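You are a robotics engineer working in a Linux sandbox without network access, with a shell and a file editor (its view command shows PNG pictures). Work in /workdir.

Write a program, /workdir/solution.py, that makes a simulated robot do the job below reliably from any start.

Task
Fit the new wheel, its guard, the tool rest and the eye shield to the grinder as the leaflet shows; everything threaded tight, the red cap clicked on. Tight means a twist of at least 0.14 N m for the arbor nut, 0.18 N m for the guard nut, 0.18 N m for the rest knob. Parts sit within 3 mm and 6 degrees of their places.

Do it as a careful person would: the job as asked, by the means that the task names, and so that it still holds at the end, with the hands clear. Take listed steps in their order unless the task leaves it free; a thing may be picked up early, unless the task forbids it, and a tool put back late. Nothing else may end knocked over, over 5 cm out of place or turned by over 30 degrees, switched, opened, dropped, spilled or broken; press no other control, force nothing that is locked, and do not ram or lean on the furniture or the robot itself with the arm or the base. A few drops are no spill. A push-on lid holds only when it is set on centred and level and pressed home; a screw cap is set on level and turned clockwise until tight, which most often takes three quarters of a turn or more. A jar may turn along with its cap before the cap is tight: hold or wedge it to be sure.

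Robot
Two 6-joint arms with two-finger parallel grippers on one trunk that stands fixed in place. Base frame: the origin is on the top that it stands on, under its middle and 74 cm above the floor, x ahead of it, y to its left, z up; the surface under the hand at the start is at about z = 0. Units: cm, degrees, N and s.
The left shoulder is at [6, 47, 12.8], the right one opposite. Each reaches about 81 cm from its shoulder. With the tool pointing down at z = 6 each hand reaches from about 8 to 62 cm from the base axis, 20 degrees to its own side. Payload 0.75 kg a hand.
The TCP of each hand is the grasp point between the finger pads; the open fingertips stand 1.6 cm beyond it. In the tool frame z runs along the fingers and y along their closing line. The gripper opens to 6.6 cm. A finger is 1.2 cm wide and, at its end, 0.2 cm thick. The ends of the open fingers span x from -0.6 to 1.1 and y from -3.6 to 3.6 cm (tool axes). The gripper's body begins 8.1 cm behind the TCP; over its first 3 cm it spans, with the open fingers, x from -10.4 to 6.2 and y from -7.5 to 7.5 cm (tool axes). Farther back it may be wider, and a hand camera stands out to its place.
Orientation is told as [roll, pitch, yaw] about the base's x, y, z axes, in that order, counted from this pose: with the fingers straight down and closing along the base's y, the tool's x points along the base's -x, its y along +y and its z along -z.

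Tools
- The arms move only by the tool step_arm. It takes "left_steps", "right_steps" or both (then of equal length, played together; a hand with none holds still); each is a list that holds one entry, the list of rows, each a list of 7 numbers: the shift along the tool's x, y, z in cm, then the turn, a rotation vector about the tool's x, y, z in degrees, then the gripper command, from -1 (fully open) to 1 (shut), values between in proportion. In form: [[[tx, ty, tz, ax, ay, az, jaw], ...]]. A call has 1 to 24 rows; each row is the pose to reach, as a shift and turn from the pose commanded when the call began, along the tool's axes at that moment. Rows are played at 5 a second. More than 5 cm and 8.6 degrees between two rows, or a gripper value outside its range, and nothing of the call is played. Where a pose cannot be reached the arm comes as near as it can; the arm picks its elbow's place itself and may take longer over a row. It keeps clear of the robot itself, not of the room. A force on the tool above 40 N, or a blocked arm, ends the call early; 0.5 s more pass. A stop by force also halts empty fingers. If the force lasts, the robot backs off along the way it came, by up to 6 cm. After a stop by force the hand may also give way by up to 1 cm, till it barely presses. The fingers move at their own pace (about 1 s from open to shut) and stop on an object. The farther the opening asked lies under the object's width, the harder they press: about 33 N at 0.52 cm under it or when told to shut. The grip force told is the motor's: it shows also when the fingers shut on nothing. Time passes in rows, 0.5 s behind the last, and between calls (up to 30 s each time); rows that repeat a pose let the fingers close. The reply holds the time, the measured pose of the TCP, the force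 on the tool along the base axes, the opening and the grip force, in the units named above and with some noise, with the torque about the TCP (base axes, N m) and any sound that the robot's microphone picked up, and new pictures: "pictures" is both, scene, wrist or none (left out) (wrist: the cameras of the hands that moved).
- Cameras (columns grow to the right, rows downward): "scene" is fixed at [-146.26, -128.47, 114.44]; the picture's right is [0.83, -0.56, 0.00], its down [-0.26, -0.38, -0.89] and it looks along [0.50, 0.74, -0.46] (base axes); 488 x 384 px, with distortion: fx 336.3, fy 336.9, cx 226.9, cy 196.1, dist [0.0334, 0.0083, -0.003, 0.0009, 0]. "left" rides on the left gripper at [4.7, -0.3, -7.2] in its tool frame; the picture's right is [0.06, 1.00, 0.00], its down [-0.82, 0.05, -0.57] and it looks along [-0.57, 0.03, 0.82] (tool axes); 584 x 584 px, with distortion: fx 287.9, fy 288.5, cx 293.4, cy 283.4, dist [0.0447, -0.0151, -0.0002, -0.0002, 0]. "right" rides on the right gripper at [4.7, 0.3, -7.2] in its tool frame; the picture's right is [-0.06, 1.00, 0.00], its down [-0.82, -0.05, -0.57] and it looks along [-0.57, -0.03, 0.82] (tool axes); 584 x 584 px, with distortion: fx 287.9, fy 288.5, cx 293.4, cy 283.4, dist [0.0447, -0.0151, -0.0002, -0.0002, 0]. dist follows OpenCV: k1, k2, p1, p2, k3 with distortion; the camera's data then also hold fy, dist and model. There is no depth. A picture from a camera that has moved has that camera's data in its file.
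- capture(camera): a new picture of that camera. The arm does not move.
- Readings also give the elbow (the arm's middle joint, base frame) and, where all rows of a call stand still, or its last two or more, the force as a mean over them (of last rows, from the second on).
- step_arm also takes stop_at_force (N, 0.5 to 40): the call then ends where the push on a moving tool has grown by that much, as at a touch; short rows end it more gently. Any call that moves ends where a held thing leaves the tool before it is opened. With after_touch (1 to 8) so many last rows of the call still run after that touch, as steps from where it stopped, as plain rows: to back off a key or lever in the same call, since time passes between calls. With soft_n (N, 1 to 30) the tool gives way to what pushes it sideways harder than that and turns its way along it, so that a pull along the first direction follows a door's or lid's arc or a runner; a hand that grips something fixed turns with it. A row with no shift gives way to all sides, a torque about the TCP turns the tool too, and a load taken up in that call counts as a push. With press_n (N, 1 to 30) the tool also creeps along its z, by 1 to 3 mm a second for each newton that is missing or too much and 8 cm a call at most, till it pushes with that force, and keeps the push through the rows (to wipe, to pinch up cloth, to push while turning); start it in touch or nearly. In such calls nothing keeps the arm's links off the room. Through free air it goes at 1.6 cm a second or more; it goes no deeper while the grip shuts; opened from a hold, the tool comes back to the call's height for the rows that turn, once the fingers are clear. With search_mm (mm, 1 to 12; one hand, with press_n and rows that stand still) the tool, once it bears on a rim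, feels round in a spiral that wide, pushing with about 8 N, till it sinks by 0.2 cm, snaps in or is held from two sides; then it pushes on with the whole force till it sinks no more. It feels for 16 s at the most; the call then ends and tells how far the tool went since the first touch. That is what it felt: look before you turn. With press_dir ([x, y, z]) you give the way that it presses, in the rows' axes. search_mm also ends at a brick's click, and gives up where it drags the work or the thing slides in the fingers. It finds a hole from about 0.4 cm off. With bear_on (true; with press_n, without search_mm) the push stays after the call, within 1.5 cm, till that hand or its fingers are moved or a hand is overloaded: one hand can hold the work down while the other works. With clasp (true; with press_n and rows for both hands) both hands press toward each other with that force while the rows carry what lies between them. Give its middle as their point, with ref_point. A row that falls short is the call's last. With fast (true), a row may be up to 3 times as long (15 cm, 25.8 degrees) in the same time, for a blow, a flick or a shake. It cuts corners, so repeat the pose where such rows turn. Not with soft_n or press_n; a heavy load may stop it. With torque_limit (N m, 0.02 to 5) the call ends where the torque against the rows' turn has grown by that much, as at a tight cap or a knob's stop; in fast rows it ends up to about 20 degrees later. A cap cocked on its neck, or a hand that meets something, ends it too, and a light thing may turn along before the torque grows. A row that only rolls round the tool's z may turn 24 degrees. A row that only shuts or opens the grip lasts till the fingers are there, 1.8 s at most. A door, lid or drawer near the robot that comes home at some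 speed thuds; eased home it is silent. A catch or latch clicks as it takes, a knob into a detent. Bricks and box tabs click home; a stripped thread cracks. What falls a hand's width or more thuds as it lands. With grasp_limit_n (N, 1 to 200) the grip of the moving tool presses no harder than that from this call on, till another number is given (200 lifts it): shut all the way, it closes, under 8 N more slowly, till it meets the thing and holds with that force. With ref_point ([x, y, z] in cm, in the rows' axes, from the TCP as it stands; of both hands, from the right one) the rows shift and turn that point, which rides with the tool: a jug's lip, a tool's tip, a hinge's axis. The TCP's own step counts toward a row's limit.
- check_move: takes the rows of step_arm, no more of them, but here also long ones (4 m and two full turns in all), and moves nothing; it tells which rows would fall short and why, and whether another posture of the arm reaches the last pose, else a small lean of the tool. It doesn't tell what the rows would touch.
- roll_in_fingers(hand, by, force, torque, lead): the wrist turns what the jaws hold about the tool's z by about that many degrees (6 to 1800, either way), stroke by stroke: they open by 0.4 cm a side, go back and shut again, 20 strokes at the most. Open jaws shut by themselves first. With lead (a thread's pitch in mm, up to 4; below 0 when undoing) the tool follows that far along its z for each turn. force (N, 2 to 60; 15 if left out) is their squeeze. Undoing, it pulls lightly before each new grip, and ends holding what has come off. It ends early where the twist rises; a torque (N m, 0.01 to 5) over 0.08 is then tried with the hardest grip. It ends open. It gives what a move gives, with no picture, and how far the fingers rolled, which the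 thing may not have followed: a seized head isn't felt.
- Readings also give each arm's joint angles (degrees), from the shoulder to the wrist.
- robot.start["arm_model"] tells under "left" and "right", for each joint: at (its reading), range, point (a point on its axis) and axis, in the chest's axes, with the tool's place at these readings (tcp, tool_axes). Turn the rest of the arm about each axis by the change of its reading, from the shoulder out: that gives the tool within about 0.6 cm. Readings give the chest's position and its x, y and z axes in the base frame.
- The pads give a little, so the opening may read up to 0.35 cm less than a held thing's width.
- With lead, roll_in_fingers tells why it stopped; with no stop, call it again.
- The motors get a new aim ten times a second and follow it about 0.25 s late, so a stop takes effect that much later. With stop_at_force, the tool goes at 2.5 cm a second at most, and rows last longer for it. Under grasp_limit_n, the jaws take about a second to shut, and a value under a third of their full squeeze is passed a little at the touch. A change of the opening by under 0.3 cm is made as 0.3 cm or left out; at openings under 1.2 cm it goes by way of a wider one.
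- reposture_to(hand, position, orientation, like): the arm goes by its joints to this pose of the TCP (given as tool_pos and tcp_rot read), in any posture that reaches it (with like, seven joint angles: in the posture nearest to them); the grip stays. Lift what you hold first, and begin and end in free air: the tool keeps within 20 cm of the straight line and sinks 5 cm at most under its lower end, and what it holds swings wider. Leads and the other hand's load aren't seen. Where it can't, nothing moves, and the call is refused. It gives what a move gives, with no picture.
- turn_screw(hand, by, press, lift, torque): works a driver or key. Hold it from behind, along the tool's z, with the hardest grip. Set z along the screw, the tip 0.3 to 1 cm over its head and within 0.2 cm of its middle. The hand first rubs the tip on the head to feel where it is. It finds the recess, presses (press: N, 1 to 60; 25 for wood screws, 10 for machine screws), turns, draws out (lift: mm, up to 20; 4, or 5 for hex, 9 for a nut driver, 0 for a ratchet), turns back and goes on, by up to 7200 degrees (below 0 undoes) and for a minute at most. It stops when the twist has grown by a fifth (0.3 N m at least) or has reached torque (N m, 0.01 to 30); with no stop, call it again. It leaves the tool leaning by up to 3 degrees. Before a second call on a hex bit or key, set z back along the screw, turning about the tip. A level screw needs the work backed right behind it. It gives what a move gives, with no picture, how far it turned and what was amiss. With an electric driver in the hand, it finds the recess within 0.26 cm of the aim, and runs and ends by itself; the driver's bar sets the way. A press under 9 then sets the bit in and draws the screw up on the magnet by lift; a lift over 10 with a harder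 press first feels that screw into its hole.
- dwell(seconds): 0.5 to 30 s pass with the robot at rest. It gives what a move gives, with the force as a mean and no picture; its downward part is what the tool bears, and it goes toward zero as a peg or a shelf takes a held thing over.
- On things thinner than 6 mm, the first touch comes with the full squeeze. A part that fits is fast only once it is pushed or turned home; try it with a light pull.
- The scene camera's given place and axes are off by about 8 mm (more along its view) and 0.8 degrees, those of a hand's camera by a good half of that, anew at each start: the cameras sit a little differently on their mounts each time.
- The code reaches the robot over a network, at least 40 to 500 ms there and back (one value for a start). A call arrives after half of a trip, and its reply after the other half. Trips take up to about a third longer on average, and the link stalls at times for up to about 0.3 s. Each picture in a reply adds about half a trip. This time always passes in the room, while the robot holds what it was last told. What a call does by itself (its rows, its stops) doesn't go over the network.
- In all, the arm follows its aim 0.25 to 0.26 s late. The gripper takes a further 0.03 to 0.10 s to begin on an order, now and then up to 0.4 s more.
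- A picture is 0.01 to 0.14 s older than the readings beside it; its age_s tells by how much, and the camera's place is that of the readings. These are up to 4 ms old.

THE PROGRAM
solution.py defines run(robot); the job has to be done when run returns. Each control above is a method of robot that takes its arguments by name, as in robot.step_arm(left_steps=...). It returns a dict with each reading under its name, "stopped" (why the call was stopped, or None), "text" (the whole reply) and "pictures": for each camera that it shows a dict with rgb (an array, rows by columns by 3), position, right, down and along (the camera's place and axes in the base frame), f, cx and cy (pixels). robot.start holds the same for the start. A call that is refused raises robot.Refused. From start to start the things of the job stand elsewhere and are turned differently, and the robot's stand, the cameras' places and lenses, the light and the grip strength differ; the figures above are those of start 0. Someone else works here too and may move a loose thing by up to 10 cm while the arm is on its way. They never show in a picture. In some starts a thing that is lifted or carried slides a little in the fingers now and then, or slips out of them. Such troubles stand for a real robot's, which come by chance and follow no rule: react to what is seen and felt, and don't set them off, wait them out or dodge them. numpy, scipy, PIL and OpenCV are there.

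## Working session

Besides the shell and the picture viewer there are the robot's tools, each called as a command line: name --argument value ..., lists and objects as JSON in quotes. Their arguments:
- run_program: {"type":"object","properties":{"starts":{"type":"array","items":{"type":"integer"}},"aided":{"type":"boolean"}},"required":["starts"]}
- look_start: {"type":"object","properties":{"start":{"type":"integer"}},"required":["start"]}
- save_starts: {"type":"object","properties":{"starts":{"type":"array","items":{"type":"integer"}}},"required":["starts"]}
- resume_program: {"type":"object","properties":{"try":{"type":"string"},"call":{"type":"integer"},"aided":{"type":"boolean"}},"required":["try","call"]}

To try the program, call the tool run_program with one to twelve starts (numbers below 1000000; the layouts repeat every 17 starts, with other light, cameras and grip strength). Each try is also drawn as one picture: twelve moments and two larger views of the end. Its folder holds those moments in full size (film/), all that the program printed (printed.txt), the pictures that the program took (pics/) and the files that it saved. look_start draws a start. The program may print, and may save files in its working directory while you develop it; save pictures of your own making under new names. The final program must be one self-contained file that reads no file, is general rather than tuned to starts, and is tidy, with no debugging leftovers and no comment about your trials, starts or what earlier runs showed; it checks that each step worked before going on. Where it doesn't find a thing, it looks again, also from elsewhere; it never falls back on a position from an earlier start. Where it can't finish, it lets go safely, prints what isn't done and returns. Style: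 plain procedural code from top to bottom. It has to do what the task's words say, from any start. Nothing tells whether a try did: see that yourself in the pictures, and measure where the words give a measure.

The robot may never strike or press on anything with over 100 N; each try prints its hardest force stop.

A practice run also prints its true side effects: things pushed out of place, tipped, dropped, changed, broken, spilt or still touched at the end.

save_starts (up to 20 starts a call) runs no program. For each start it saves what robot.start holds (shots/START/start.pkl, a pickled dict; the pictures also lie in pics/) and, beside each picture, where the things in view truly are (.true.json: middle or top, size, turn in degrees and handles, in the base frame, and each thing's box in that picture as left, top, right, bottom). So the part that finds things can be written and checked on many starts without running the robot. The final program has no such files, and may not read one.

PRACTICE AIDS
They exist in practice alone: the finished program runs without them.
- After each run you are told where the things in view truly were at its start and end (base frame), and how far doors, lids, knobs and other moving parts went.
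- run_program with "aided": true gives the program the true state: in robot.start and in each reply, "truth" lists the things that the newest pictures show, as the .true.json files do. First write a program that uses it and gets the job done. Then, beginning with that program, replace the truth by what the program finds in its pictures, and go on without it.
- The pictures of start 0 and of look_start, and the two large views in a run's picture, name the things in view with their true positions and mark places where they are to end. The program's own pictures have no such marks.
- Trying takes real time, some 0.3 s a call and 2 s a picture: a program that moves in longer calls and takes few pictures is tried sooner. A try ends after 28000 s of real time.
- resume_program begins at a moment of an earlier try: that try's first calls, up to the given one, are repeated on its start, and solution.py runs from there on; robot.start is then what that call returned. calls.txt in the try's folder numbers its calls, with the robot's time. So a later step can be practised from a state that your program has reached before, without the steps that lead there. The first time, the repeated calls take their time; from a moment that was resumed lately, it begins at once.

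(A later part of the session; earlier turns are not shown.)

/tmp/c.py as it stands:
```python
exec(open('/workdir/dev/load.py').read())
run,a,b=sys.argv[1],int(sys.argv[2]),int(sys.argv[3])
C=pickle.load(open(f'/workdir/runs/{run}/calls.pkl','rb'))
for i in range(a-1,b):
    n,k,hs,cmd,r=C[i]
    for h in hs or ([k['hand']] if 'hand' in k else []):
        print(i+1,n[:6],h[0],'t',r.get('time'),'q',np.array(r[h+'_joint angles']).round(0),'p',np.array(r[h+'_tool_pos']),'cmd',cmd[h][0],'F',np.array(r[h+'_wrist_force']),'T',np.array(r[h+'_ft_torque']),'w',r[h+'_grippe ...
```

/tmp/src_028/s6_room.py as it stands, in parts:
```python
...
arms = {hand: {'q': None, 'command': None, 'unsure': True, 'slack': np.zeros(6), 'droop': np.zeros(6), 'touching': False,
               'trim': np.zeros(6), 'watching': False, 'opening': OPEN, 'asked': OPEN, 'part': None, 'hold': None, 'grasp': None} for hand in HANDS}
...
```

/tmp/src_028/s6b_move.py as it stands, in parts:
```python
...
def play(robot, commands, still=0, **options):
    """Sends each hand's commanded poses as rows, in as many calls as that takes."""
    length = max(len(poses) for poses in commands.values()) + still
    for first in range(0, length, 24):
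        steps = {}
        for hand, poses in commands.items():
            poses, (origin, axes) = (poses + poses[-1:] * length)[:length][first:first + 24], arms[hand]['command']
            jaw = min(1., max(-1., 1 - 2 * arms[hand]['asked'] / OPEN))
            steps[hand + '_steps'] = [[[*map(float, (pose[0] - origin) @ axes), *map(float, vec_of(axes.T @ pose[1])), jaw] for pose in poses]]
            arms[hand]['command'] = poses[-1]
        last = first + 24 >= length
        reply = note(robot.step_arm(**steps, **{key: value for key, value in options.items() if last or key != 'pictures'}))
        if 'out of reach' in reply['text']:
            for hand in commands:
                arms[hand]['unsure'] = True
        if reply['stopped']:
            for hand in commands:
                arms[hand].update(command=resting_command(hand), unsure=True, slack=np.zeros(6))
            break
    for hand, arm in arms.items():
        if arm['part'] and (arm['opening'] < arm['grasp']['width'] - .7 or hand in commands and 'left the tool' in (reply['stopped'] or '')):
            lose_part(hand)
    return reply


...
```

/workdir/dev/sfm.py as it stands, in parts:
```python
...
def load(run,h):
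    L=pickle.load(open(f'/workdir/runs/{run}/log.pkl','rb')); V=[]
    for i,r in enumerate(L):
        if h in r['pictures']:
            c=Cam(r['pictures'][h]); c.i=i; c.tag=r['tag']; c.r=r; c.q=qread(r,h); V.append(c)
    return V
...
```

```bash
cd /workdir; cat src/s6_room.py; cat src/s7_plan.py
```

```text
# ----------------------------------------------------------------------------- what stands where, and room to move

scene = {'grinder': None, 'fixed': list(ROBOT), 'loose': [], 'fitted': [], 'lost': [], 'heard': [], 'knocked': {}}
# For each arm: the motors' angles, the pose commanded and how the joints trail it, the opening read and asked,
# and the part held with its pose in the tool frame and the grasp meant.
arms = {hand: {'q': None, 'command': None, 'unsure': True, 'slack': np.zeros(6), 'droop': np.zeros(6), 'touching': False,
               'trim': np.zeros(6), 'watching': False, 'opening': OPEN, 'asked': OPEN, 'part': None, 'hold': None, 'grasp': None} for hand in HANDS}

# The rail, the hand's camera, the housing across from it and the wrist, as x, y and z ranges in the tool frame.
HAND_BOXES = ((-2.2, 2.2, -7.5, 7.5, -10.8, -8.1), (2., 6.2, -1.5, 1.5, -10.5, -6.7), (-11.2, -2., -2.3, 2.3, -15., -9.8), (-3.2, 3.2, -3.8, 3.8, -23., -10.8))
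# Points of the hand, and how far the robot keeps each of them from the axis of the arm's foot.
HAND_SIDES, FOOT_DISTANCES = np.array([(0., 3.8, -1.2), (0., -3.8, -1.2), (0., 5.7, -10.8), (0., -5.7, -10.8)]), (12.7, 12.7, 16.2, 16.2)
FOREARM_SHAPE = model(prism(circle(3.6)[::4], -3., 33., seen=False))


def finger_points():
    """Points on one finger, each with the room that it needs."""
    points = []
    for z in (1.56, 1.25, .9, .5, 0., -.6, -1.2, -1.8, -2.6, -3.4, -4.3, -5.3, -6.5):
        far, near, inner, outer = [np.interp(-z, -FINGER[:, 0], FINGER[:, k]) for k in range(1, 5)]
        step = .45 if z > -.1 else .8 if z > -2 else 1.2
        xs, ys = np.linspace(far, near, math.ceil((near - far) / step) + 1), np.linspace(inner, outer, math.ceil((outer - inner - .05) / step) + 1)
        points += [(x, y, z, .05 * (1.56 - z)) for x in xs for y in ys if x in (far, near) or y in (inner, outer)]
    return np.array(points)


def box_balls():
    balls = []
    for box in HAND_BOXES:
        axes = [np.linspace(low + 1.2, high - 1.2, math.ceil((high - low - 2.4) / 2.3) + 1) for low, high in np.reshape(box, (3, 2))]
        balls += [(x, y, z, 2.2) for x in axes[0] for y in axes[1] for z in axes[2]]
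    return np.array(balls)


FINGER_POINTS, BOX_BALLS = finger_points(), box_balls()


def hand_balls(opening, every=1):
    finger = FINGER_POINTS[::every] + (0., opening / 2, 0., 0.)
    return np.vstack([finger, finger * (1, -1, 1, 1), BOX_BALLS])


def part_balls(kind, hold, count=150):
    points = SHAPES[kind]['edges'][:, :3]
    points = points[::max(1, len(points) // count)]
    return np.c_[hold[0] + points @ hold[1].T, np.zeros(len(points))]


def hand_shape(opening):
    """A hand as a model in its tool frame."""
    solids = [prism(rectangle(*box[:4]), *box[4:], seen=False) for box in HAND_BOXES]
    for tipward, back in zip(FINGER, FINGER[1:]):
        for side in (-1, 1):
            solids.append(prism(rectangle(back[1], back[2], side * (opening / 2 + tipward[3]), side * (opening / 2 + back[4])), back[0], tipward[0], seen=False))
    return model(*solids)


def limb(start, end):
    way = (end - start) / norm(end - start)
    across = np.cross(way, (.6, .8, .01))
    across /= norm(across)
    return FOREARM_SHAPE, (start, np.c_[across, np.cross(way, across), way])


def arm_things(hand, q=None):
    """An arm with what it holds, as it stands or at the true joint angles q."""
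    arm = arms[hand]
    elbow, wrist, tool = arm_points(hand, joints(hand) if q is None else q)
    found = [(hand_shape(arm['opening']), tool), limb(elbow, wrist), limb(SHOULDER[hand], elbow)]
    return found + ([(SHAPES[arm['part']['kind']], compose(tool, arm['hold']))] if arm['part'] else [])


def other(hand):
    return HANDS[hand == 'left']


def assembly():
    return [(GRINDER, scene['grinder'])] + [(SHAPES[part['kind']], part['pose']) for part in scene['fitted']]


def things(*without):
    """All that stands on the bench, but for the given parts."""
    parts = [part for part in scene['loose'] + scene['fitted'] if all(part is not left_out for left_out in without)]
    return scene['fixed'] + [(SHAPES[part['kind']], part['pose']) for part in parts]


def forget(part):
    scene['loose'] = [loose for loose in scene['loose'] if loose is not part]


def clearance(balls, poses, obstacles):
    """For each pose of the tool, the least room between its balls and the obstacles or the table."""
    origins, axes = np.array([pose[0] for pose in poses], np.float32), np.array([pose[1] for pose in poses], np.float32)
    points = origins[:, None] + np.float32(balls[:, :3]) @ axes.transpose(0, 2, 1)
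    over_table = points[..., 2] + 1.5 * (balls[:, 3] < .1)
    return (np.minimum(distance_to(obstacles, points), over_table) - balls[:, 3]).min(1)


def strain(hand, pose, least_bend=33.):
    """How awkward a pose is for the arm; infinite where it is out of reach."""
    q = inverse(hand, pose)
    if q is None or q[2] < least_bend or q[4] < 10. or abs(q[0]) > 125 or abs(q[3]) > 110:
        return math.inf
    if (np.abs(q - calibration[hand][:6] - (JOINT_MAX + JOINT_MIN) / 2) > (JOINT_MAX - JOINT_MIN) / 2 - 8).any():
        return math.inf
    sides = (pose[0] - SHOULDER[hand] * (1, 1, .5) + HAND_SIDES @ pose[1].T).tolist()
    from_foot = min(math.hypot(x, y, max(0., z)) - distance for (x, y, z), distance in zip(sides, FOOT_DISTANCES))
    excess = (62. - q[2]) / 22, (25. - q[4]) / 12, (abs(q[3]) - 45) / 45, (q[2] - 150) / 15, (abs(q[5]) - 145) / 15, (2.2 - from_foot) / .7
    return sum(max(0., value) ** 2 for value in excess)


def crowding(room):
    return np.where(room > .02, (np.maximum(.9 - room, 0) / .45) ** 2, math.inf)


def forearm_room(hand, postures, obstacles):
    return distance_to(obstacles, np.array([np.linspace(*arm_points(hand, q)[:2], 8) for q in postures])).min(1)


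def room_along(hand, path, obstacles):
    """The tool's places along joint angles, and at each the room of the hand with its load and of the forearm's axis."""
    arm = arms[hand]
    postures = np.vstack([np.linspace(start, end, math.ceil(np.abs((end - start) * (1., 1., .8, .4, .4, .25)).max() / 1.5) + 2) for start, end in zip(path, path[1:])])
    poses, balls = [forward(hand, q) for q in postures], hand_balls(max(arm['opening'], arm['asked'] * (arm['part'] is None)), 3)
    if arm['part']:
        balls = np.vstack([balls, part_balls(arm['part']['kind'], arm['hold'])])
    return np.array([pose[0] for pose in poses]), np.c_[clearance(balls, poses, obstacles), forearm_room(hand, postures, obstacles)]


def raised(hand, q, height):
    """The hand with its turn kept, lifted to a height and drawn in as far as that needs."""
    position, axes = forward(hand, q)
    inward = (SHOULDER[hand] - position) * (1, 1, 0)
    for share in (0., .06, .12, .2, .3):
        pose = np.r_[(position + share * inward)[:2], max(height, position[2])], axes
        if strain(hand, pose) < math.inf:
            return inverse(hand, pose)
    return q


def detour(hand, start, end, is_clear):
    """Grows random paths from both postures till two of them meet. Returns the whole path, or None."""
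    chance, trees = np.random.default_rng(0), ([[start]], [[end]])
    for attempt in range(400):
        growing, facing = trees[attempt % 2], trees[1 - attempt % 2]
        aim = start + (end - start) * chance.random() + chance.normal(size=6) * (18., 25., 25., 8., 25., 30.)
        path = min(growing, key=lambda path: norm(path[-1] - aim))
        q = path[-1] + (aim - path[-1]) * min(1., chance.uniform(8., 40.) / norm(aim - path[-1]))
        if strain(hand, forward(hand, q)) < math.inf and abs(q[5]) < 165 and q[4] > 10 and is_clear([path[-1], q]):
            growing.append(path + [q])
            rest = min(facing, key=lambda path: norm(path[-1] - q))
            if is_clear([q, rest[-1]]):
                return (path + [q] + rest[::-1])[::1 - 2 * (attempt % 2)]
    return None


def route(hand, start, end, obstacles):
    """Joint angles to pass through between two postures, or None. Near them the arm may be as close to things as it is there."""
    ends = [[values[0] for values in room_along(hand, [q, q], obstacles)] for q in (start, end)]

    def is_clear(path, room=.7):
        tips, found = room_along(hand, path, obstacles)
        near_ends = np.min([there - .15 + .25 * np.linalg.norm(tips - tip, axis=1)[:, None] for tip, there in ends], 0)
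        return bool((found >= np.minimum((room, 3.9), near_ends)).all())

    routes = [[start, end]]
    for height in (14., 22., 24., 27., 30., 36.):
        first, last = raised(hand, start, height), raised(hand, end, height)
        routes += [[start, last, end], [start, first, end], [start, first, last, end]]
    tucked = [np.array([q[0], -25., 100., 0., 85., q[5]]) for q in (start, end)]
    for height in (0., 24., 30.):
        routes.append([start, raised(hand, start, height), *tucked, raised(hand, end, height), end])
    for room in (1.7, .9):
        for path in routes:
            if is_clear(path, room):
                return path
    return detour(hand, start, end, is_clear)


# ----------------------------------------------------------------------------- the job and how its parts are held

SHAFT = (0., 0.)
# In the leaflet's order: the kind, where it goes in the grinder's frame, its height there, and the heights at which it meets something on the way.
STEPS = [('bearing', SHAFT, 11.9, (SHAFT_TIP, 13.8)), ('guard back', SHAFT, PLATE, (STUD_TIP,)), ('collar', SHAFT, 13., (SHAFT_TIP, 13.8)),
         ('flange', SHAFT, 14., (SHAFT_TIP,)), ('bush', SHAFT, 14.8, (SHAFT_TIP,)), ('wheel', SHAFT, 14.8, (SHAFT_TIP, 16.4)),
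         ('flange', SHAFT, 16.4, (SHAFT_TIP,)), ('arbor nut', SHAFT, 17.2, (SHAFT_TIP,)), *[('sleeve', stud, 12.9, (STUD_TIP,)) for stud in STUDS],
         ('hood', SHAFT, 12.9, (STUD_TIP, 13.9)), *[('guard nut', stud, 17.7, (STUD_TIP,)) for stud in STUDS],
         ('tool rest', REST_SCREW, PLATE, (14.1, 13.5)), ('knob', REST_SCREW, 13.3, (14.1,)), ('spark guard', POST, PLATE, (POST_TIP, 18.2)),
         ('eye shield', POST, 13.4, (POST_TIP, 18.2)), ('cap', POST, 18.2, (POST_TIP,))]
# Parts that go over more than one pin, with their holes; threaded parts, with their pitch and the twist asked for (N m).
HOLES = {'guard back': STUDS, 'hood': STUDS, 'tool rest': [(0., 0.), (0., 2.4)]}
THREADS = {'arbor nut': (.18, .14), 'guard nut': (.1, .18), 'knob': (.1, .18)}
# A grip: its middle, the direction of the faces gripped (None: any), their distance, how low the fingers go on the upright part, and what speaks against it.
GRIPS = {'bearing': [((0., 0., .55), None, 3.5, .3, 0.)], 'guard back': [((0., 0., 1.), None, 4.75, .42, 0.)], 'collar': [((0., 0., .5), None, 2.5, .4, 0.)],
         'flange': [((0., 0., .33), None, 4.4, .05, 0.)], 'bush': [((0., 0., .75), None, 2.5, .45, 0.)], 'wheel': [((0., 3.7, 1.5), 0., 5.1, .85, 0.)],
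         'arbor nut': [((0., 0., .6), None, 3., .25, 0.)], 'sleeve': [((0., 0., 3.2), None, 1.3, 2.8, 0.)], 'hood': [((0., 0., 5.5), None, 4.4, 4.95, 0.)],
         'guard nut': [((0., 0., 1.1), None, 2.58, .38, 0.)], 'tool rest': [((.7, 3.985, 3.7), 0., .47, 3.4, 0.)],
         'knob': [((0., 0., 1.85), 45., 2.75, 1.2, 0.), ((0., 0., 1.85), None, 2.75, 1.2, 2.)], 'spark guard': [((1.75, -1.75, 3.), -45., .28, 2.5, 0.)],
         'eye shield': [((.15, 0., 3.5), 0., 1.7, 3.3, 0.), ((0., .15, 3.5), 90., 1.7, 3.3, 0.), ((-2.1, -1.76, 3.5), 40., .3, 3., 1.5)],
         'cap': [((0., 0., .7), None, 1.7, .3, 0.)], 'block': [((0., 0., 2.3), None, 4.4, 1.8, 0.)]}
TILTS, FINE_TILTS = (0., 10., 20., 30., 40., 50., -10., -20., -30.), np.arange(-40., 51., 5.)
TURN_STEP, BACK_OFF, EASE, THREAD_GAP = 12., 6., .25, .55
grasp_lists, failed_picks = {}, []


def seat_of(step):
    return compose(scene['grinder'], upright(*step[1], step[2]))


def stands_of(kind, pose):
    """The turns of a part about its own axis in which it looks the same."""
    repeats = LOOKS[kind][1]
    return [(pose[0], pose[1] @ rot_z(turn)) for turn in np.arange(0., 360., 360. / repeats if repeats else TURN_STEP)]


def grasp_pose(middle, lowest, azimuth, tilt):
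    """The tool's pose in the part's frame. Leaning fingers grip nearer to their lower corner."""
    axes, toward_corner = tool_axes(azimuth, tilt), .28 * np.clip(tilt / 25, -1, 1)
    height = lowest + (.52 - abs(toward_corner)) * abs(math.sin(math.radians(tilt)))
    return np.array([*middle[:2], height]) - axes @ (FINGERTIP + (toward_corner, 0., 0.)), axes


def spares_part(kind, pose, width):
    """Whether the open hand, at a pose in the part's frame, stays clear of the part."""
    balls = hand_balls(min(OPEN, width + 1.))
    balls[:, 3] *= balls[:, 2] < 0
    return clearance(balls, [shifted(pose, 40 * UP)], [(SHAPES[kind], upright(0., 0., 40.))])[0] > -.03


def tilt_cost(kind, tilt):
    """What speaks against leaning fingers; one that leans in the wheel's hole wedges itself out of it."""
    return (max(0., abs(tilt) - 10) / (5. if kind == 'wheel' else 22.)) ** 2 + .5 * (tilt < 0)


def grasps_of(kind, cramped=False):
    """The ways to hold an upright part; for a cramped place more of them, with less room to spare."""
    if (kind, cramped) not in grasp_lists:
        grasps, repeats = grasp_lists.setdefault((kind, cramped), []), LOOKS[kind][1]
        for middle, direction, width, lowest, drawback in GRIPS[kind]:
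            any_side = np.arange(0., 360. / repeats, TURN_STEP) if repeats else np.arange(0., TURN_STEP, 4. if cramped else TURN_STEP)
            for azimuth in any_side if direction is None else (direction, direction + 180.):
                for tilt in FINE_TILTS if cramped or kind == 'wheel' else TILTS:
                    pose = grasp_pose(middle, lowest, azimuth, tilt)
                    if spares_part(kind, pose, width):
                        grasps.append({'pose': pose, 'width': width, 'tilt': tilt, 'cost': tilt_cost(kind, tilt) + drawback, 'leeway': .3 * cramped})
    return grasp_lists[kind, cramped]


def backed(pose, by):
    return shifted(pose, -by * pose[1][:, 2])


def pick_path(tool):
    return [tool, tool, backed(tool, 1.), backed(tool, 2.5), backed(tool, BACK_OFF)]


def lift_path(hand, kind, grasp, tool, obstacles):
    """The way up for the tool with a part: straight if there is room and reach, else back along the fingers, else None."""
    hold = invert(grasp['pose'])
    lifted = shifted(tool, (2.2 if kind == 'sleeve' and compose(tool, hold)[0][2] > .9 else .8) * UP)
    for way, balls in ((UP, hand_balls(grasp['width'], 3)), (-tool[1][:, 2], np.zeros((0, 4)))):
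        path = [lifted, shifted(lifted, 2. * way), shifted(lifted, (BACK_OFF - 1.) * way)]
        rooms = clearance(np.vstack([part_balls(kind, hold), balls]), [tool] + path[1:], obstacles)
        if rooms[1:].min() > min(.1, rooms[0] - .1) and strain(hand, path[-1], 30. if way is UP else 25.) < math.inf:
            return path
    return None


def place_path(tool, rise):
    return [shifted(tool, height * UP) for height in (0., .7, .7 + rise / 3, 2 * rise / 3, rise)] + [backed(tool, 2.), backed(tool, BACK_OFF)]


def load_cost(hand, tool):
    """The shoulder can lower the heavy wheel anywhere, but not raise it once the upper arm leans far out."""
    lean = inverse(hand, tool)[1]
    return math.inf if lean > 50. else (max(0., lean - 39.) / 5) ** 2


def rated(hand, stands, grasps, path_of, gaps, obstacles, carried=None, heavy=False):
    """For each grasp the best of the part's poses: (cost, that pose, opening)."""
    best = [(math.inf, None, None)] * len(grasps)
    for width in {grasp['width'] for grasp in grasps}:
        options = []
        for index, grasp in enumerate(grasps):
            for stand in stands if grasp['width'] == width else ():
                path = path_of(compose(stand, grasp['pose']))
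                cost = strain(hand, path[0])
                if cost < math.inf:
                    cost = max(cost, *(strain(hand, tool) for tool in path[3:])) + (load_cost(hand, path[0]) if heavy else 0.)
                failures = sum(side == hand and norm(pose_error(tool, path[0]) / (3., 3., 3., 25., 25., 25.)) < 1 for side, tool in failed_picks)
                if cost < math.inf and failures < 3:
                    options.append((index, stand, path, cost + 4 * failures))
        for gap in gaps if options else ():
            opening = min(OPEN, width + 2 * gap)
            rooms = clearance(hand_balls(opening), [tool for option in options for tool in option[2]], obstacles).reshape(len(options), -1) + grasps[0]['leeway']
            for (index, stand, path, cost), crowded in zip(options, crowding(np.where(rooms[:, 0] > -.12, rooms[:, 1:].min(1), 0.))):
                cost = cost + crowded + 3 * (gaps[0] - gap)
                if (cost < best[index][0] and forearm_room(hand, [inverse(hand, path[0])], obstacles)[0] > 3.9
                        and (carried is None or lift_path(hand, carried, grasps[index], path[0], obstacles))):
                    best[index] = cost, stand, opening
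    return best


def picks(hand, kind, stands, grasps, obstacles, heavy=False):
    return rated(hand, stands, grasps, pick_path, (.9, .45), obstacles, kind, heavy)


def release_pose(step):
    """Where the part is let go: at its seat, or as far down as the fingers can follow it."""
    return shifted(seat_of(step), {'bearing': .4, 'collar': .5, 'wheel': 1.3}.get(step[0], 0.) * UP)


def about(centre, tool, angle, drop=0.):
    """The tool's pose turned about an upright pin, and lowered."""
    return centre + rot_z(angle) @ (tool[0] - centre) - drop * UP, rot_z(angle) @ tool[1]


def swing(hand, centre, tool, opening, obstacles):
    """The angles, anticlockwise and clockwise, up to which the tool can be turned about a pin."""
    angles = np.arange(-168., 169., 6.)
    tools = [about(centre, tool, angle) for angle in angles]
    free = (np.array([strain(hand, pose) for pose in tools]) < 3.5) & (clearance(hand_balls(opening), tools, obstacles) > -.05)
    ends = [6. * np.argmin(np.r_[side, False]) for side in (free[angles > 0], free[angles < 0][::-1])]
    return min(ends[0], max(84., 168. - ends[1])), -min(ends[1], max(84., 168. - ends[0]))


def placings(hand, step, grasps, obstacles):
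    """For each grasp its best turn at the grinder. A nut is set on turned back, so that its first stroke is a long one."""
    kind, rise = step[0], max(step[3][0] + 2., 19.6) - release_pose(step)[0][2]
    gap = THREAD_GAP if kind in THREADS else EASE
    found = rated(hand, stands_of(kind, release_pose(step)), grasps, lambda tool: place_path(tool, rise), (gap,), obstacles)
    for index, (cost, stand, opening) in enumerate(found):
        if kind in THREADS and cost < math.inf:
            tool = compose(stand, grasps[index]['pose'])
            first, last = swing(hand, stand[0], tool, opening, obstacles)
            back = max(angle for angle in np.arange(0., .7 * first + 1., 6.) if angle == 0 or strain(hand, about(stand[0], tool, angle, -rise - 1.)) < 3.)
            found[index] = cost + 250 / (first - last + 5) - 1.4, (stand[0], rot_z(back) @ stand[1]), opening
    return found


def cheapest(moves):
    return min([*moves, {'cost': math.inf}], key=lambda move: move['cost'])


def best_move(hand, part, grasps, gives, obstacles):
    """The cheapest way for a hand to take a part with one of the grasps, each of which has its way to give it away."""
    options = sorted(((grasp, give) for grasp, give in zip(grasps, gives) if give[0] < math.inf), key=lambda option: option[0]['cost'] + option[1][0])
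    kind = part['kind']
    takes = picks(hand, kind, stands_of(kind, part['pose']), [grasp for grasp, _ in options], obstacles, kind == 'wheel')
    moves = [{'cost': grasp['cost'] + take[0] + give[0], 'hand': hand, 'part': part, 'grasp': grasp, 'stand': take[1], 'opening': take[2], 'to': give[1]}
             for (grasp, give), take in zip(options, takes)]
    return cheapest(moves)


def free_spots(kind, obstacles):
    """Places between the arms where a part of the kind can be set down; the roomiest and handiest first."""
    radius = np.linalg.norm(SHAPES[kind]['edges'][:, :2], axis=1).max()
    spots = level_grid((12., -36.), (47., 37.), 2., 0.).reshape(-1, 3).astype(float)
    loops = [circle(reach)[::2] for reach in np.arange(radius + (1.2 if kind == 'wheel' else 3.), 0., -1.5)]
    points = np.vstack([np.c_[loop, np.full(len(loop), height)] for loop in loops for height in (.5, 4., 11.)])
    room = distance_to(obstacles, spots[:, None] + points).min(1)
    spots, chosen = spots[room > .3][np.argsort((np.linalg.norm(spots - (24., 0., 0.), axis=1) / 25 - room)[room > .3])], []
    for spot in spots:
        if len(chosen) < 6 and all(norm(spot - before) > 9 for before in chosen):
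            chosen.append(spot)
    return chosen


def plan_move(step, parts):
    """The next move toward a step: straight to the grinder if one grasp serves, else to a better place on the table."""
    kind, grasps = step[0], grasps_of(step[0])
    gives = {hand: placings(hand, step, grasps, things(*parts)) for hand in HANDS}
    best = cheapest(best_move(hand, part, grasps, gives[hand], things(part)) for hand in HANDS for part in parts)
    for cramped, part in ((cramped, part) for cramped in (False, True) for part in parts):
        if best['cost'] < (math.inf if cramped else 5.):
            break
        obstacles, usable = things(part), {}
        for hand in HANDS:
            ways = grasps_of(kind, cramped)
            costs = np.array([way['cost'] + take[0] for way, take in zip(ways, picks(hand, kind, stands_of(kind, part['pose']), ways, obstacles))])
            usable[hand] = [ways[index] for index in np.argsort(costs)[:12] if costs[index] < math.inf]
        for spot in free_spots(kind, obstacles) if any(usable.values()) else ():
            for yaw in np.arange(0., 360., 120. if len(grasps) > 100 else 30.) if 0 < LOOKS[kind][1] < 4 else (0.,):
                there = {'kind': kind, 'pose': upright(*spot, yaw)}
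                onward = 2.5 + min(best_move(hand, there, grasps, gives[hand], obstacles)['cost'] for hand in HANDS)
                for hand in HANDS if onward < best['cost'] else ():
                    move = best_move(hand, part, usable[hand], picks(hand, kind, stands_of(kind, there['pose']), usable[hand], obstacles), obstacles)
                    if move['cost'] + onward < best['cost']:
                        best = dict(move, cost=move['cost'] + onward, staged=True)
            if best['cost'] < 6.:
                return best
    return best
```

```bash
cd /workdir; for a in "034_start2063 258 262" "025_start1026 274 278" "023_start1009 260 264" "021_start111 117 122" "016_start0 39 42" "019_start7 425 428"; do echo == $a; python /tmp/c.py $a 2>&1| cut -c1-190; done; grep -n "^8[0-4]\b" runs/034_start1100/calls.txt | cut -c1-400; sed -n 80,84p runs/034_start1100/calls.txt | cut -c1-600
```

```text
== 034_start2063 258 262
258 step_a r t 769.1 q [ 36.  -7.   0. 142.   2.  75.  -0.] p [ 16.62 -38.62   4.91] cmd [ 16.48 -38.68   4.8 ] F [1.1 1.1 3.4] T [-0.13  0.1   0.03] w 3.09 
259 step_a r t 770.3 q [ 36.  -7.   0. 142.   2.  75.  -0.] p [ 16.58 -38.65   4.87] cmd [ 16.2  -38.9    4.19] F [0.4 1.3 3.2] T [-0.15  0.09  0.02] w 3.09 
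260 step_a r t 771.8 q [ 36.  -7.   0. 142.   2.  75.  -1.] p [ 16.58 -38.7    4.85] cmd [ 16.2  -38.9    4.19] F [ 1.  -0.2  3.9] T [-0.13  0.12  0.03] w 3.09 
261 step_a r t 773.4 q [ 36.  -7.   0. 142.   2.  76.  -1.] p [ 16.52 -38.77   4.84] cmd [ 16.2  -38.9    4.19] F [ 0.4 -0.5  2.6] T [-0.12  0.14  0.01] w 3.09 
262 step_a r t 774.8 q [ 36.  -7.   0. 142.   2.  76.  -0.] p [ 16.5  -38.72   4.82] cmd [ 16.2  -38.9    4.19] F [0.7 0.2 4.1] T [-0.01  0.09 -0.03] w 1.19 
== 025_start1026 274 278
274 step_a r t 805.9 q [ 36.  -7.   0. 142.   1.  75.  -0.] p [ 16.55 -38.61   4.87] cmd [ 16.46 -38.65   4.77] F [1.  0.7 3.8] T [-0.08  0.15 -0.02] w 3.08 
275 step_a r t 807.0 q [ 36.  -7.   0. 142.   1.  75.  -0.] p [ 16.52 -38.64   4.84] cmd [ 16.2  -38.87   4.17] F [ 1.5 -0.1  3.3] T [-0.05  0.14 -0.06] w 3.08 
276 step_a r t 808.6 q [ 36.  -7.   0. 142.   1.  75.  -0.] p [ 16.53 -38.68   4.84] cmd [ 16.2  -38.87   4.17] F [0.3 0.3 2.5] T [-0.07  0.11 -0.02] w 3.08 
277 step_a r t 810.1 q [ 36.  -7.   0. 142.   1.  75.  -0.] p [ 16.51 -38.69   4.84] cmd [ 16.2  -38.87   4.17] F [ 0.5 -0.2  2.7] T [-0.1   0.17  0.06] w 3.08 
278 step_a r t 811.5 q [ 37.  -7.   0. 142.   1.  75.  -0.] p [ 16.5  -38.7    4.83] cmd [ 16.2  -38.87   4.17] F [0.2 0.8 3.6] T [-0.02  0.04 -0.01] w 1.18 
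== 023_start1009 260 264
260 step_a r t 751.4 q [ 30.  -8.   0. 140.   4.  78.   4.] p [ 17.38 -38.56   6.12] cmd [ 17.3  -38.51   6.1 ] F [1.5 0.8 3.6] T [-0.1   0.14  0.09] w 3.07 
261 step_a r t 753.0 q [ 31.  -8.   0. 141.   5.  76.   4.] p [ 16.99 -38.7    5.39] cmd [ 16.6  -38.83   4.84] F [1.4 0.2 3.2] T [-0.13  0.11  0.03] w 3.07 
262 step_a r t 754.3 q [ 31.  -8.   0. 141.   5.  76.   4.] p [ 16.96 -38.71   5.38] cmd [ 16.16 -39.04   4.02] F [0.9 0.8 2.7] T [ 0.    0.02 -0.03] w 3.07 
263 step_a r t 756.4 q [ 31.  -8.   0. 141.   5.  77.   4.] p [ 16.97 -38.69   5.44] cmd [ 16.16 -39.04   4.02] F [0.3 0.6 2.7] T [-0.12  0.14  0.02] w 3.07 
264 step_a r t 758.5 q [ 31.  -8.   0. 141.   5.  77.   4.] p [ 17.02 -38.66   5.47] cmd [ 16.16 -39.04   4.02] F [1.  1.  3.7] T [-0.06  0.13  0.02] w 3.07 
== 021_start111 117 122
117 step_a l t 411.9 q [123.  11.   0.  81. -12.  78. 100.] p [-15.07   7.19  20.38] cmd [-15.22   6.74  20.99] F [ 3.2  4.6 -2.8] T [ 0.18 -0.04  0.05] w 6.59 
118 step_a l t 412.9 q [123.  16.   0.  79. -14.  78. 100.] p [-15.56   5.6   18.4 ] cmd [-17.28  -1.61   5.47] F [ 4.2  6.3 -1.9] T [ 0.19 -0.07  0.07] w 6.59 
119 repost l t 413.9 q [123.  16.   0.  79. -13.  78. 100.] p [-15.62   5.62  18.4 ] cmd [-17.28  -1.61   5.47] F [ 1.   1.4 -2. ] T [-0.13  0.08  0.  ] w 6.59 
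120 step_a l t 415.0 q [123.  16.   0.  77. -14.  80. 100.] p [-15.63   5.48  19.49] cmd [-11.37   5.63   9.79] F [ 4.3  6.2 -2.9] T [-0.05  0.17  0.  ] w 6.59 
121 repost l t 416.0 q [123.  16.   0.  76. -13.  80. 100.] p [-15.66   5.52  19.55] cmd [-11.37   5.63   9.79] F [-0.3  0.7 -0.7] T [-0.1  -0.04  0.  ] w 6.59 
122 step_a l t 421.9 q [  9. -29.   0. 102.  -1. 100.   0.] p [27.54 43.84 31.18] cmd [27.01 43.87 31.39] F [ 3.4 -0.5  4.9] T [ 0.04 -0.16  0.05] w 6.59 
== 016_start0 39 42
39 step_a r t 161.0 q [  80.   33.    0.   80.   -2.   75. -175.] p [14.42 -1.66  3.5 ] cmd [14.6  -1.62  3.62] F [1.2 0.4 2.4] T [-0.13  0.06 -0.02] w 4.3 
40 step_a r t 162.7 q [  80.   33.    0.   81.   -2.   74. -175.] p [14.42 -1.78  2.87] cmd [14.79 -1.8   2.89] F [0.  1.8 2.3] T [-0.18  0.07 -0.06] w 4.3 
41 step_a r t 164.1 q [  80.   33.    0.   81.   -2.   74. -175.] p [14.45 -1.81  2.76] cmd [14.79 -1.8   2.89] F [-0.1  2.1  2.5] T [-0.19 -0.03  0.02] w 4.3 
42 step_a r t 165.6 q [  80.   33.    0.   81.   -2.   74. -175.] p [14.42 -1.91  2.65] cmd [14.79 -1.8   2.89] F [-0.3  2.7  6.6] T [-0.13  0.08  0.03] w 2.37 
== 019_start7 425 428
425 repost r t 1521.8 q [106. -35.   0. 131. -11.  87. 121.] p [  5.25 -30.04  18.22] cmd [  5.22 -29.91  18.55] F [-0.4  2.   2.7] T [-0.07  0.04  0.  ] w 6.61 
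426 step_a r t 1524.1 q [ 32. -12.   0. 136.   9.  84.  30.] p [ 17.05 -36.55   9.07] cmd [ 19.62 -41.62   6.04] F [0.9 0.7 4. ] T [-0.11  0.11  0.01] w 6.61 
427 step_a r t 1526.5 q [ 52.  -2.   0. 135.   5.  82.  52.] p [ 14.05 -34.05   6.39] cmd [ 16.97 -39.45   3.07] F [ 3.1  5.3 -0.8] T [-0.15  0.07  0.05] w 4.39 
428 step_a r t 1532.1 q [ 54.  -1.   0. 137.   5.  80.  55.] p [ 13.21 -34.4    5.32] cmd [ 15.97 -38.78   2.3 ] F [ 2.5  5.9 -0.1] T [-0.17  0.08  0.04] w 4.39 
80:80 263.6 s step_arm
81:81 265.1 s step_arm
82:82 266.2 s step_arm
83:83 267.2 s reposture_to
84:84 270.8 s step_arm
80 263.6 s step_arm
81 265.1 s step_arm
82 266.2 s step_arm
83 267.2 s reposture_to
84 270.8 s step_arm
```

```bash
cd /workdir; python - <<'E'
import json,glob
for f in sorted(glob.glob('shots/2017/**/*.true.json',recursive=True))+sorted(glob.glob('shots/11/**/*.true.json',recursive=True)):
    d=json.load(open(f))
    T=d if isinstance(d,list) else d.get('things') or list(d.values())[0]
    for t in T:
        if 'peg' in t['name']: print(f,{k:t[k] for k in t if k not in('box','handles')})
E
ls runs/034_start2017; sed -n 1,30p runs/034_start2017/printed.txt
```

```text
shots/11/pics/000_left.true.json {'name': 'peg board', 'centre': [37.0, -44.7, 1.4], 'size': [12.0, 3.6, 2.8], 'yaw': -79.0, 'tilt': 0, 'foot_top_z': [0.0, 2.8]}
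shots/11/pics/000_right.true.json {'name': 'peg board', 'centre': [37.0, -44.7, 1.4], 'size': [12.0, 3.6, 2.8], 'yaw': -79.0, 'tilt': 0, 'foot_top_z': [0.0, 2.8]}
shots/11/pics/000_scene.true.json {'name': 'peg board', 'centre': [37.0, -44.7, 1.4], 'size': [12.0, 3.6, 2.8], 'yaw': -79.0, 'tilt': 0, 'foot_top_z': [0.0, 2.8]}
after0.pkl
after1.pkl
after10.pkl
after11.pkl
after12.pkl
after13.pkl
after14.pkl
after15.pkl
after16.pkl
after17.pkl
after18.pkl
after19.pkl
after2.pkl
after3.pkl
after4.pkl
after5.pkl
after6.pkl
after7.pkl
after8.pkl
after9.pkl
aim039.pkl
aim042.pkl
aim060.pkl
aim063.pkl
aim083.pkl
aim086.pkl
aim104.pkl
aim107.pkl
aim126.pkl
aim129.pkl
aim158.pkl
aim161.pkl
aim184.pkl
aim187.pkl
aim207.pkl
aim210.pkl
aim253.pkl
aim256.pkl
aim274.pkl
aim277.pkl
aim294.pkl
aim297.pkl
aim315.pkl
aim318.pkl
aim321.pkl
aim336.pkl
aim339.pkl
aim392.pkl
aim394.pkl
aim397.pkl
aim454.pkl
aim456.pkl
aim459.pkl
aim560.pkl
aim563.pkl
aim565.pkl
aim581.pkl
aim584.pkl
aim679.pkl
aim681.pkl
aim684.pkl
aim686.pkl
aim704.pkl
aim706.pkl
aim709.pkl
aim711.pkl
aim730.pkl
calls.pkl
calls.txt
end.pkl
film
film.png
out.txt
pick018.pkl
pick019.pkl
pick030.pkl
pick031.pkl
pick051.pkl
pick052.pkl
pick074.pkl
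pick075.pkl
pick094.pkl
pick095.pkl
pick117.pkl
pick118.pkl
pick137.pkl
pick138.pkl
pick149.pkl
pick150.pkl
pick173.pkl
pick174.pkl
pick198.pkl
pick199.pkl
pick244.pkl
pick245.pkl
pick265.pkl
pick266.pkl
pick285.pkl
pick286.pkl
pick306.pkl
pick307.pkl
pick327.pkl
pick328.pkl
pick383.pkl
pick384.pkl
pick444.pkl
pick445.pkl
pick551.pkl
pick552.pkl
pick571.pkl
pick572.pkl
pick636.pkl
pick637.pkl
pick649.pkl
pick650.pkl
pick668.pkl
pick669.pkl
pick695.pkl
pick696.pkl
pick720.pkl
pick721.pkl
pics
printed.txt
scene025.pkl
scene028.pkl
scene660.pkl
scene666.pkl
search025.pkl
search028.pkl
search660.pkl
search666.pkl
seen048.pkl
seen070.pkl
seen091.pkl
seen114.pkl
seen134.pkl
seen170.pkl
seen194.pkl
seen214.pkl
seen224.pkl
seen233.pkl
seen235.pkl
seen262.pkl
seen282.pkl
seen303.pkl
seen324.pkl
seen342.pkl
seen350.pkl
seen358.pkl
seen366.pkl
seen372.pkl
seen375.pkl
seen401.pkl
seen412.pkl
seen421.pkl
seen430.pkl
seen432.pkl
seen440.pkl
seen462.pkl
seen470.pkl
seen478.pkl
seen486.pkl
seen494.pkl
seen502.pkl
seen510.pkl
seen518.pkl
seen526.pkl
seen532.pkl
seen535.pkl
seen546.pkl
seen568.pkl
seen587.pkl
seen595.pkl
seen603.pkl
seen611.pkl
seen619.pkl
seen627.pkl
seen692.pkl
seen716.pkl
seen736.pkl
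solution.py
state.pkl
survey.pkl
All parts are fitted.
```

View /workdir/runs/034_start2017/film.png

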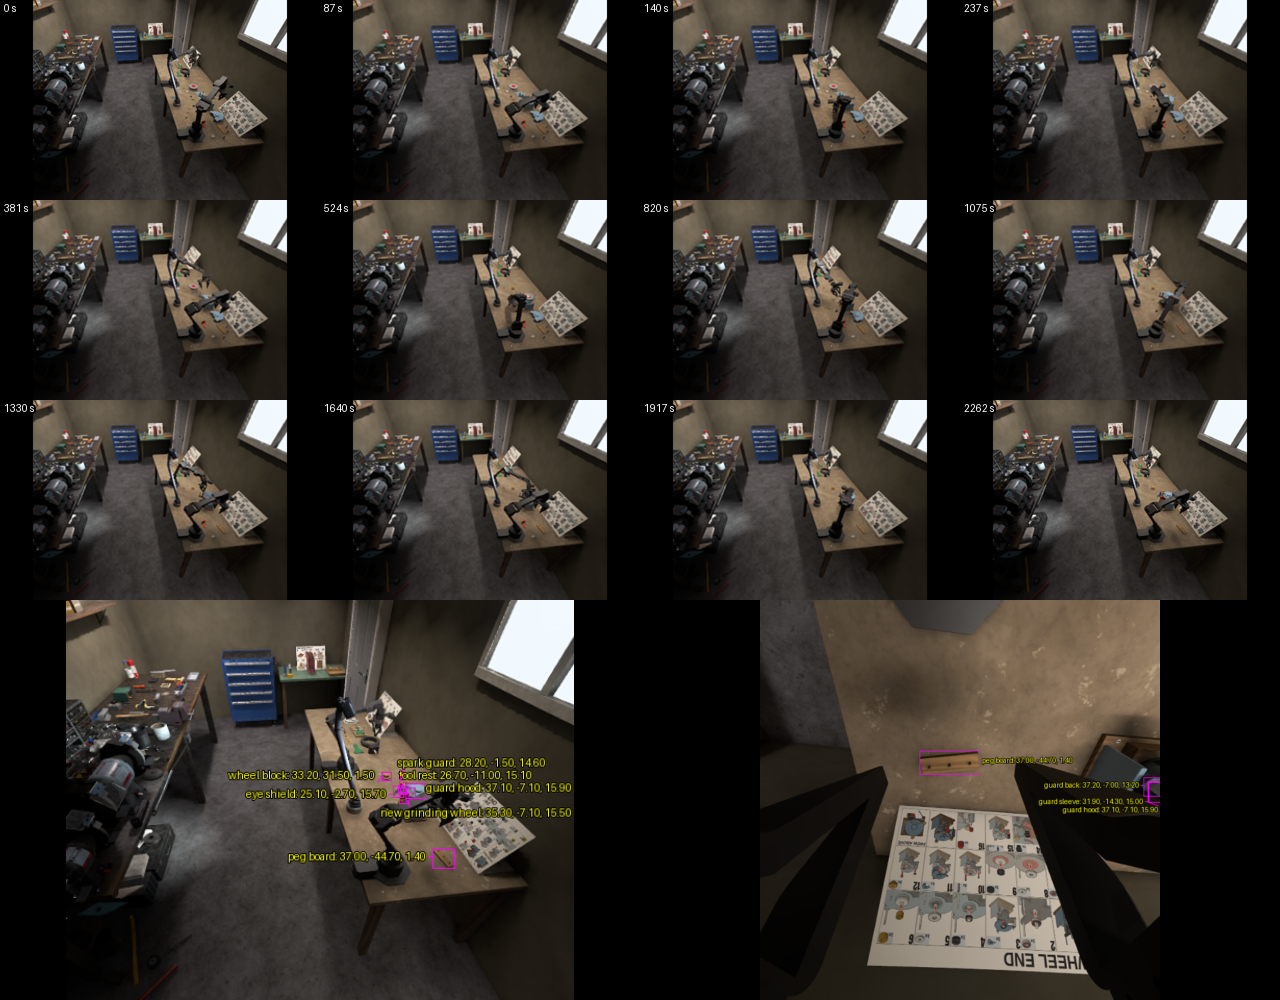

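```bash
cd /workdir; python - <<'E'
exec(open('dev/ed.py').read())
import inspect
s=open('src/s6b_move.py').read()
old="""        if 'out of reach' in reply['text']:
            for hand in commands:
                arms[hand]['unsure'] = True
        if reply['stopped']:
"""
new="""        if reply['stopped'] or 'out of reach' in reply['text']:
"""
assert s.count(old)==1
s=s.replace(old,new)
open('src/s6b_move.py','w').write(s)
E
grep -n "def play" -A22 src/s6b_move.py; grep -n "^32[0-9] \|^33[0-9] " runs/034_start2055/out.txt | cut -c1-220; python /tmp/c.py 034_start2055 324 336 | cut -c1-230
```

```text
41:def play(robot, commands, still=0, **options):
42-    """Sends each hand's commanded poses as rows, in as many calls as that takes."""
43-    length = max(len(poses) for poses in commands.values()) + still
44-    for first in range(0, length, 24):
45-        steps = {}
46-        for hand, poses in commands.items():
47-            poses, (origin, axes) = (poses + poses[-1:] * length)[:length][first:first + 24], arms[hand]['command']
48-            jaw = min(1., max(-1., 1 - 2 * arms[hand]['asked'] / OPEN))
49-            steps[hand + '_steps'] = [[[*map(float, (pose[0] - origin) @ axes), *map(float, vec_of(axes.T @ pose[1])), jaw] for pose in poses]]
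50-            arms[hand]['command'] = poses[-1]
51-        last = first + 24 >= length
52-        reply = note(robot.step_arm(**steps, **{key: value for key, value in options.items() if last or key != 'pictures'}))
53-        if reply['stopped'] or 'out of reach' in reply['text']:
54-            for hand in commands:
55-                arms[hand].update(command=resting_command(hand), unsure=True, slack=np.zeros(6))
56-            break
57-    for hand, arm in arms.items():
58-        if arm['part'] and (arm['opening'] < arm['grasp']['width'] - .7 or hand in commands and 'left the tool' in (reply['stopped'] or '')):
59-            lose_part(hand)
60-    return reply
61-
62-
63-def lose_part(hand):
320:320   close 0.8 0.53 [ 28.78 -37.17   0.  ] l0.0 y108 true 
321:322   near [ 0.02 -0.02 -0.02] F [ 1.2 -0.9  3.5] T [0.1  0.14 0.05] w 4.39 g 0.1
322:323   shut [ 0.03  0.03 -0.05] F [ 3.2 -3.6  6. ] T [0.02 0.11 0.07] w 2.48 g 33.3
323:324 picked F [-0.1  0.4 -5.6] T [-0.06 -0.13 -0.09] w 2.48 g 32.9 [-0.01  0.   -0.05] rot [ 0.   0.2 -0.1]
324:328    fits [0.81, 0.81, 0.81, 0.81]
325:328 measured 0.81 [-0.04 -0.12  0.02 -0.43  0.09  0.  ] [48.76 -1.94 19.35] l1.1 y78 true 
326:328 aim [ 0.03 -0.15  1.65] rot [-1.   0.4  0.1] F [8.9 6.6 3.3] T [-0.2   0.09  0.08] w 2.48 g 33.0
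327:329   sink 18.85 [-0.06 -0.07  1.27] rot [ 0.  -0.1 -0.1] F [11.4  9.2  1.9] T [-0.16  0.11  0.06] w 2.48 g 33.3
328:330   ! step_arm stopped in row 15 (right hand): the force on the tool passed its limit at 40 N (the readings are from after the stop); the commanded pose is now the measured one
329:330   sink 18.05 [ 0.01 -0.17  0.76] rot [-0.1 -0.2  0.1] F [4.  2.6 3.1] T [-0.05  0.1   0.08] w 2.48 g 32.9
330:331    fits [0.79, 0.79, 0.8, 0.8]
331:331 measured 0.79 [ 0.05  0.19 -0.07  0.5  -0.49  0.  ] [48.77 -1.85 18.4 ] l0.8 y78 true 
332:331 down True
333:332 swing 18.0 -84.0
334:333  turned 0 0.53 0 -84 0.19  F [ -7.7 -13.7  -1.1] T [0.17 0.02 0.12] w 2.48 g 32.9 true 
335:334    fits [0.79]
336:334  nut 0.79 [ 0.03 -0.01  0.59] rot [ 0.   0.1 -0. ]
337:334   mend [-0.08  0.14 -0.35]
338:336  turned 1 0.57 18 -84 0.19  F [ -7.9 -13.   -0.1] T [ 0.34 -0.03  0.14] w 2.43 g 32.8 true 
339:337   mend [-0.01  0.06 -0.19]
340:339  turned 2 0.54 18 -84 0.19  F [ -6.7 -13.1  -1. ] T [ 0.31 -0.03  0.12] w 2.48 g 32.3 true 
324 step_a r t 891.9 q [  -6.   -2.    0.  134.   38.   73. -131.] p [ 28.4  -37.58   7.81] cmd [ 28.94 -37.6    8.71] F [-0.1  0.4 -5.6] T [-0.06 -0.13 -0.09] w 2.48 
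325 step_a r t 895.6 q [ 39.  33.   0.  49.  26.  68. -40.] p [48.42 -2.63 23.03] cmd [48.44 -2.36 24.05] F [-9.  -8.8 -5. ] T [0.03 0.05 0.04] w 2.48 
326 step_a l t 899.3 q [ 44.  16.   0.  73.  11.  63. -16.] p [41.86  7.58 23.37] cmd [41.94  7.26 24.24] F [-6.4  6.2 -2.7] T [ 0.17  0.12 -0.01] w 6.57 
327 step_a r t 901.0 q [ 39.  34.   0.  52.  26.  66. -41.] p [48.39 -2.56 21.06] cmd [48.03 -2.57 23.54] F [8.9 6.6 3.3] T [-0.2   0.09  0.08] w 2.48 
329 step_a r t 903.0 q [ 39.  32.   0.  55.  27.  63. -42.] p [48.26 -2.52 20.66] cmd [47.84 -2.62 23.88] F [11.4  9.2  1.9] T [-0.16  0.11  0.06] w 2.48 
330 step_a r t 906.6 q [ 39.  32.   0.  56.  27.  62. -43.] p [48.33 -2.62 20.15] cmd [48.11 -2.61 22.03] F [4.  2.6 3.1] T [-0.05  0.1   0.08] w 2.48 stopped in row 15 (right hand): the force on the t
332 step_a l t 910.9 q [  8. -31.   0. 102.   2. 109.  -0.] p [23.6  43.81 31.22] cmd [23.21 43.74 31.21] F [ 5.5 -1.5  3.2] T [-0.09 -0.14  0.01] w 6.57 
333 step_a r t 914.2 q [ 58.  45.   0.  33. -35.  83.  66.] p [48.05 -2.11 20.36] cmd [47.92 -1.96 21.07] F [ -7.7 -13.7  -1.1] T [0.17 0.02 0.12] w 2.48 
334 step_a r t 918.3 q [ 36.  44.   0.  37.  34.  80. -57.] p [48.4  -2.39 19.74] cmd [48.55 -2.52 21.12] F [-13.1  -8.9  -5.3] T [ 0.04 -0.08 -0.11] w 3.68 
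335 step_a r t 919.5 q [ 36.  44.   0.  37.  34.  80. -57.] p [48.52 -2.47 19.97] cmd [48.57 -2.67 21.77] F [-0.1 -0.5  1. ] T [-0.12  0.09  0.07] w 3.68 
336 step_a r t 923.7 q [ 58.  46.   0.  31. -35.  84.  65.] p [48.15 -2.1  20.27] cmd [48.02 -2.02 21.42] F [ -7.9 -13.   -0.1] T [ 0.34 -0.03  0.14] w 2.43 
```

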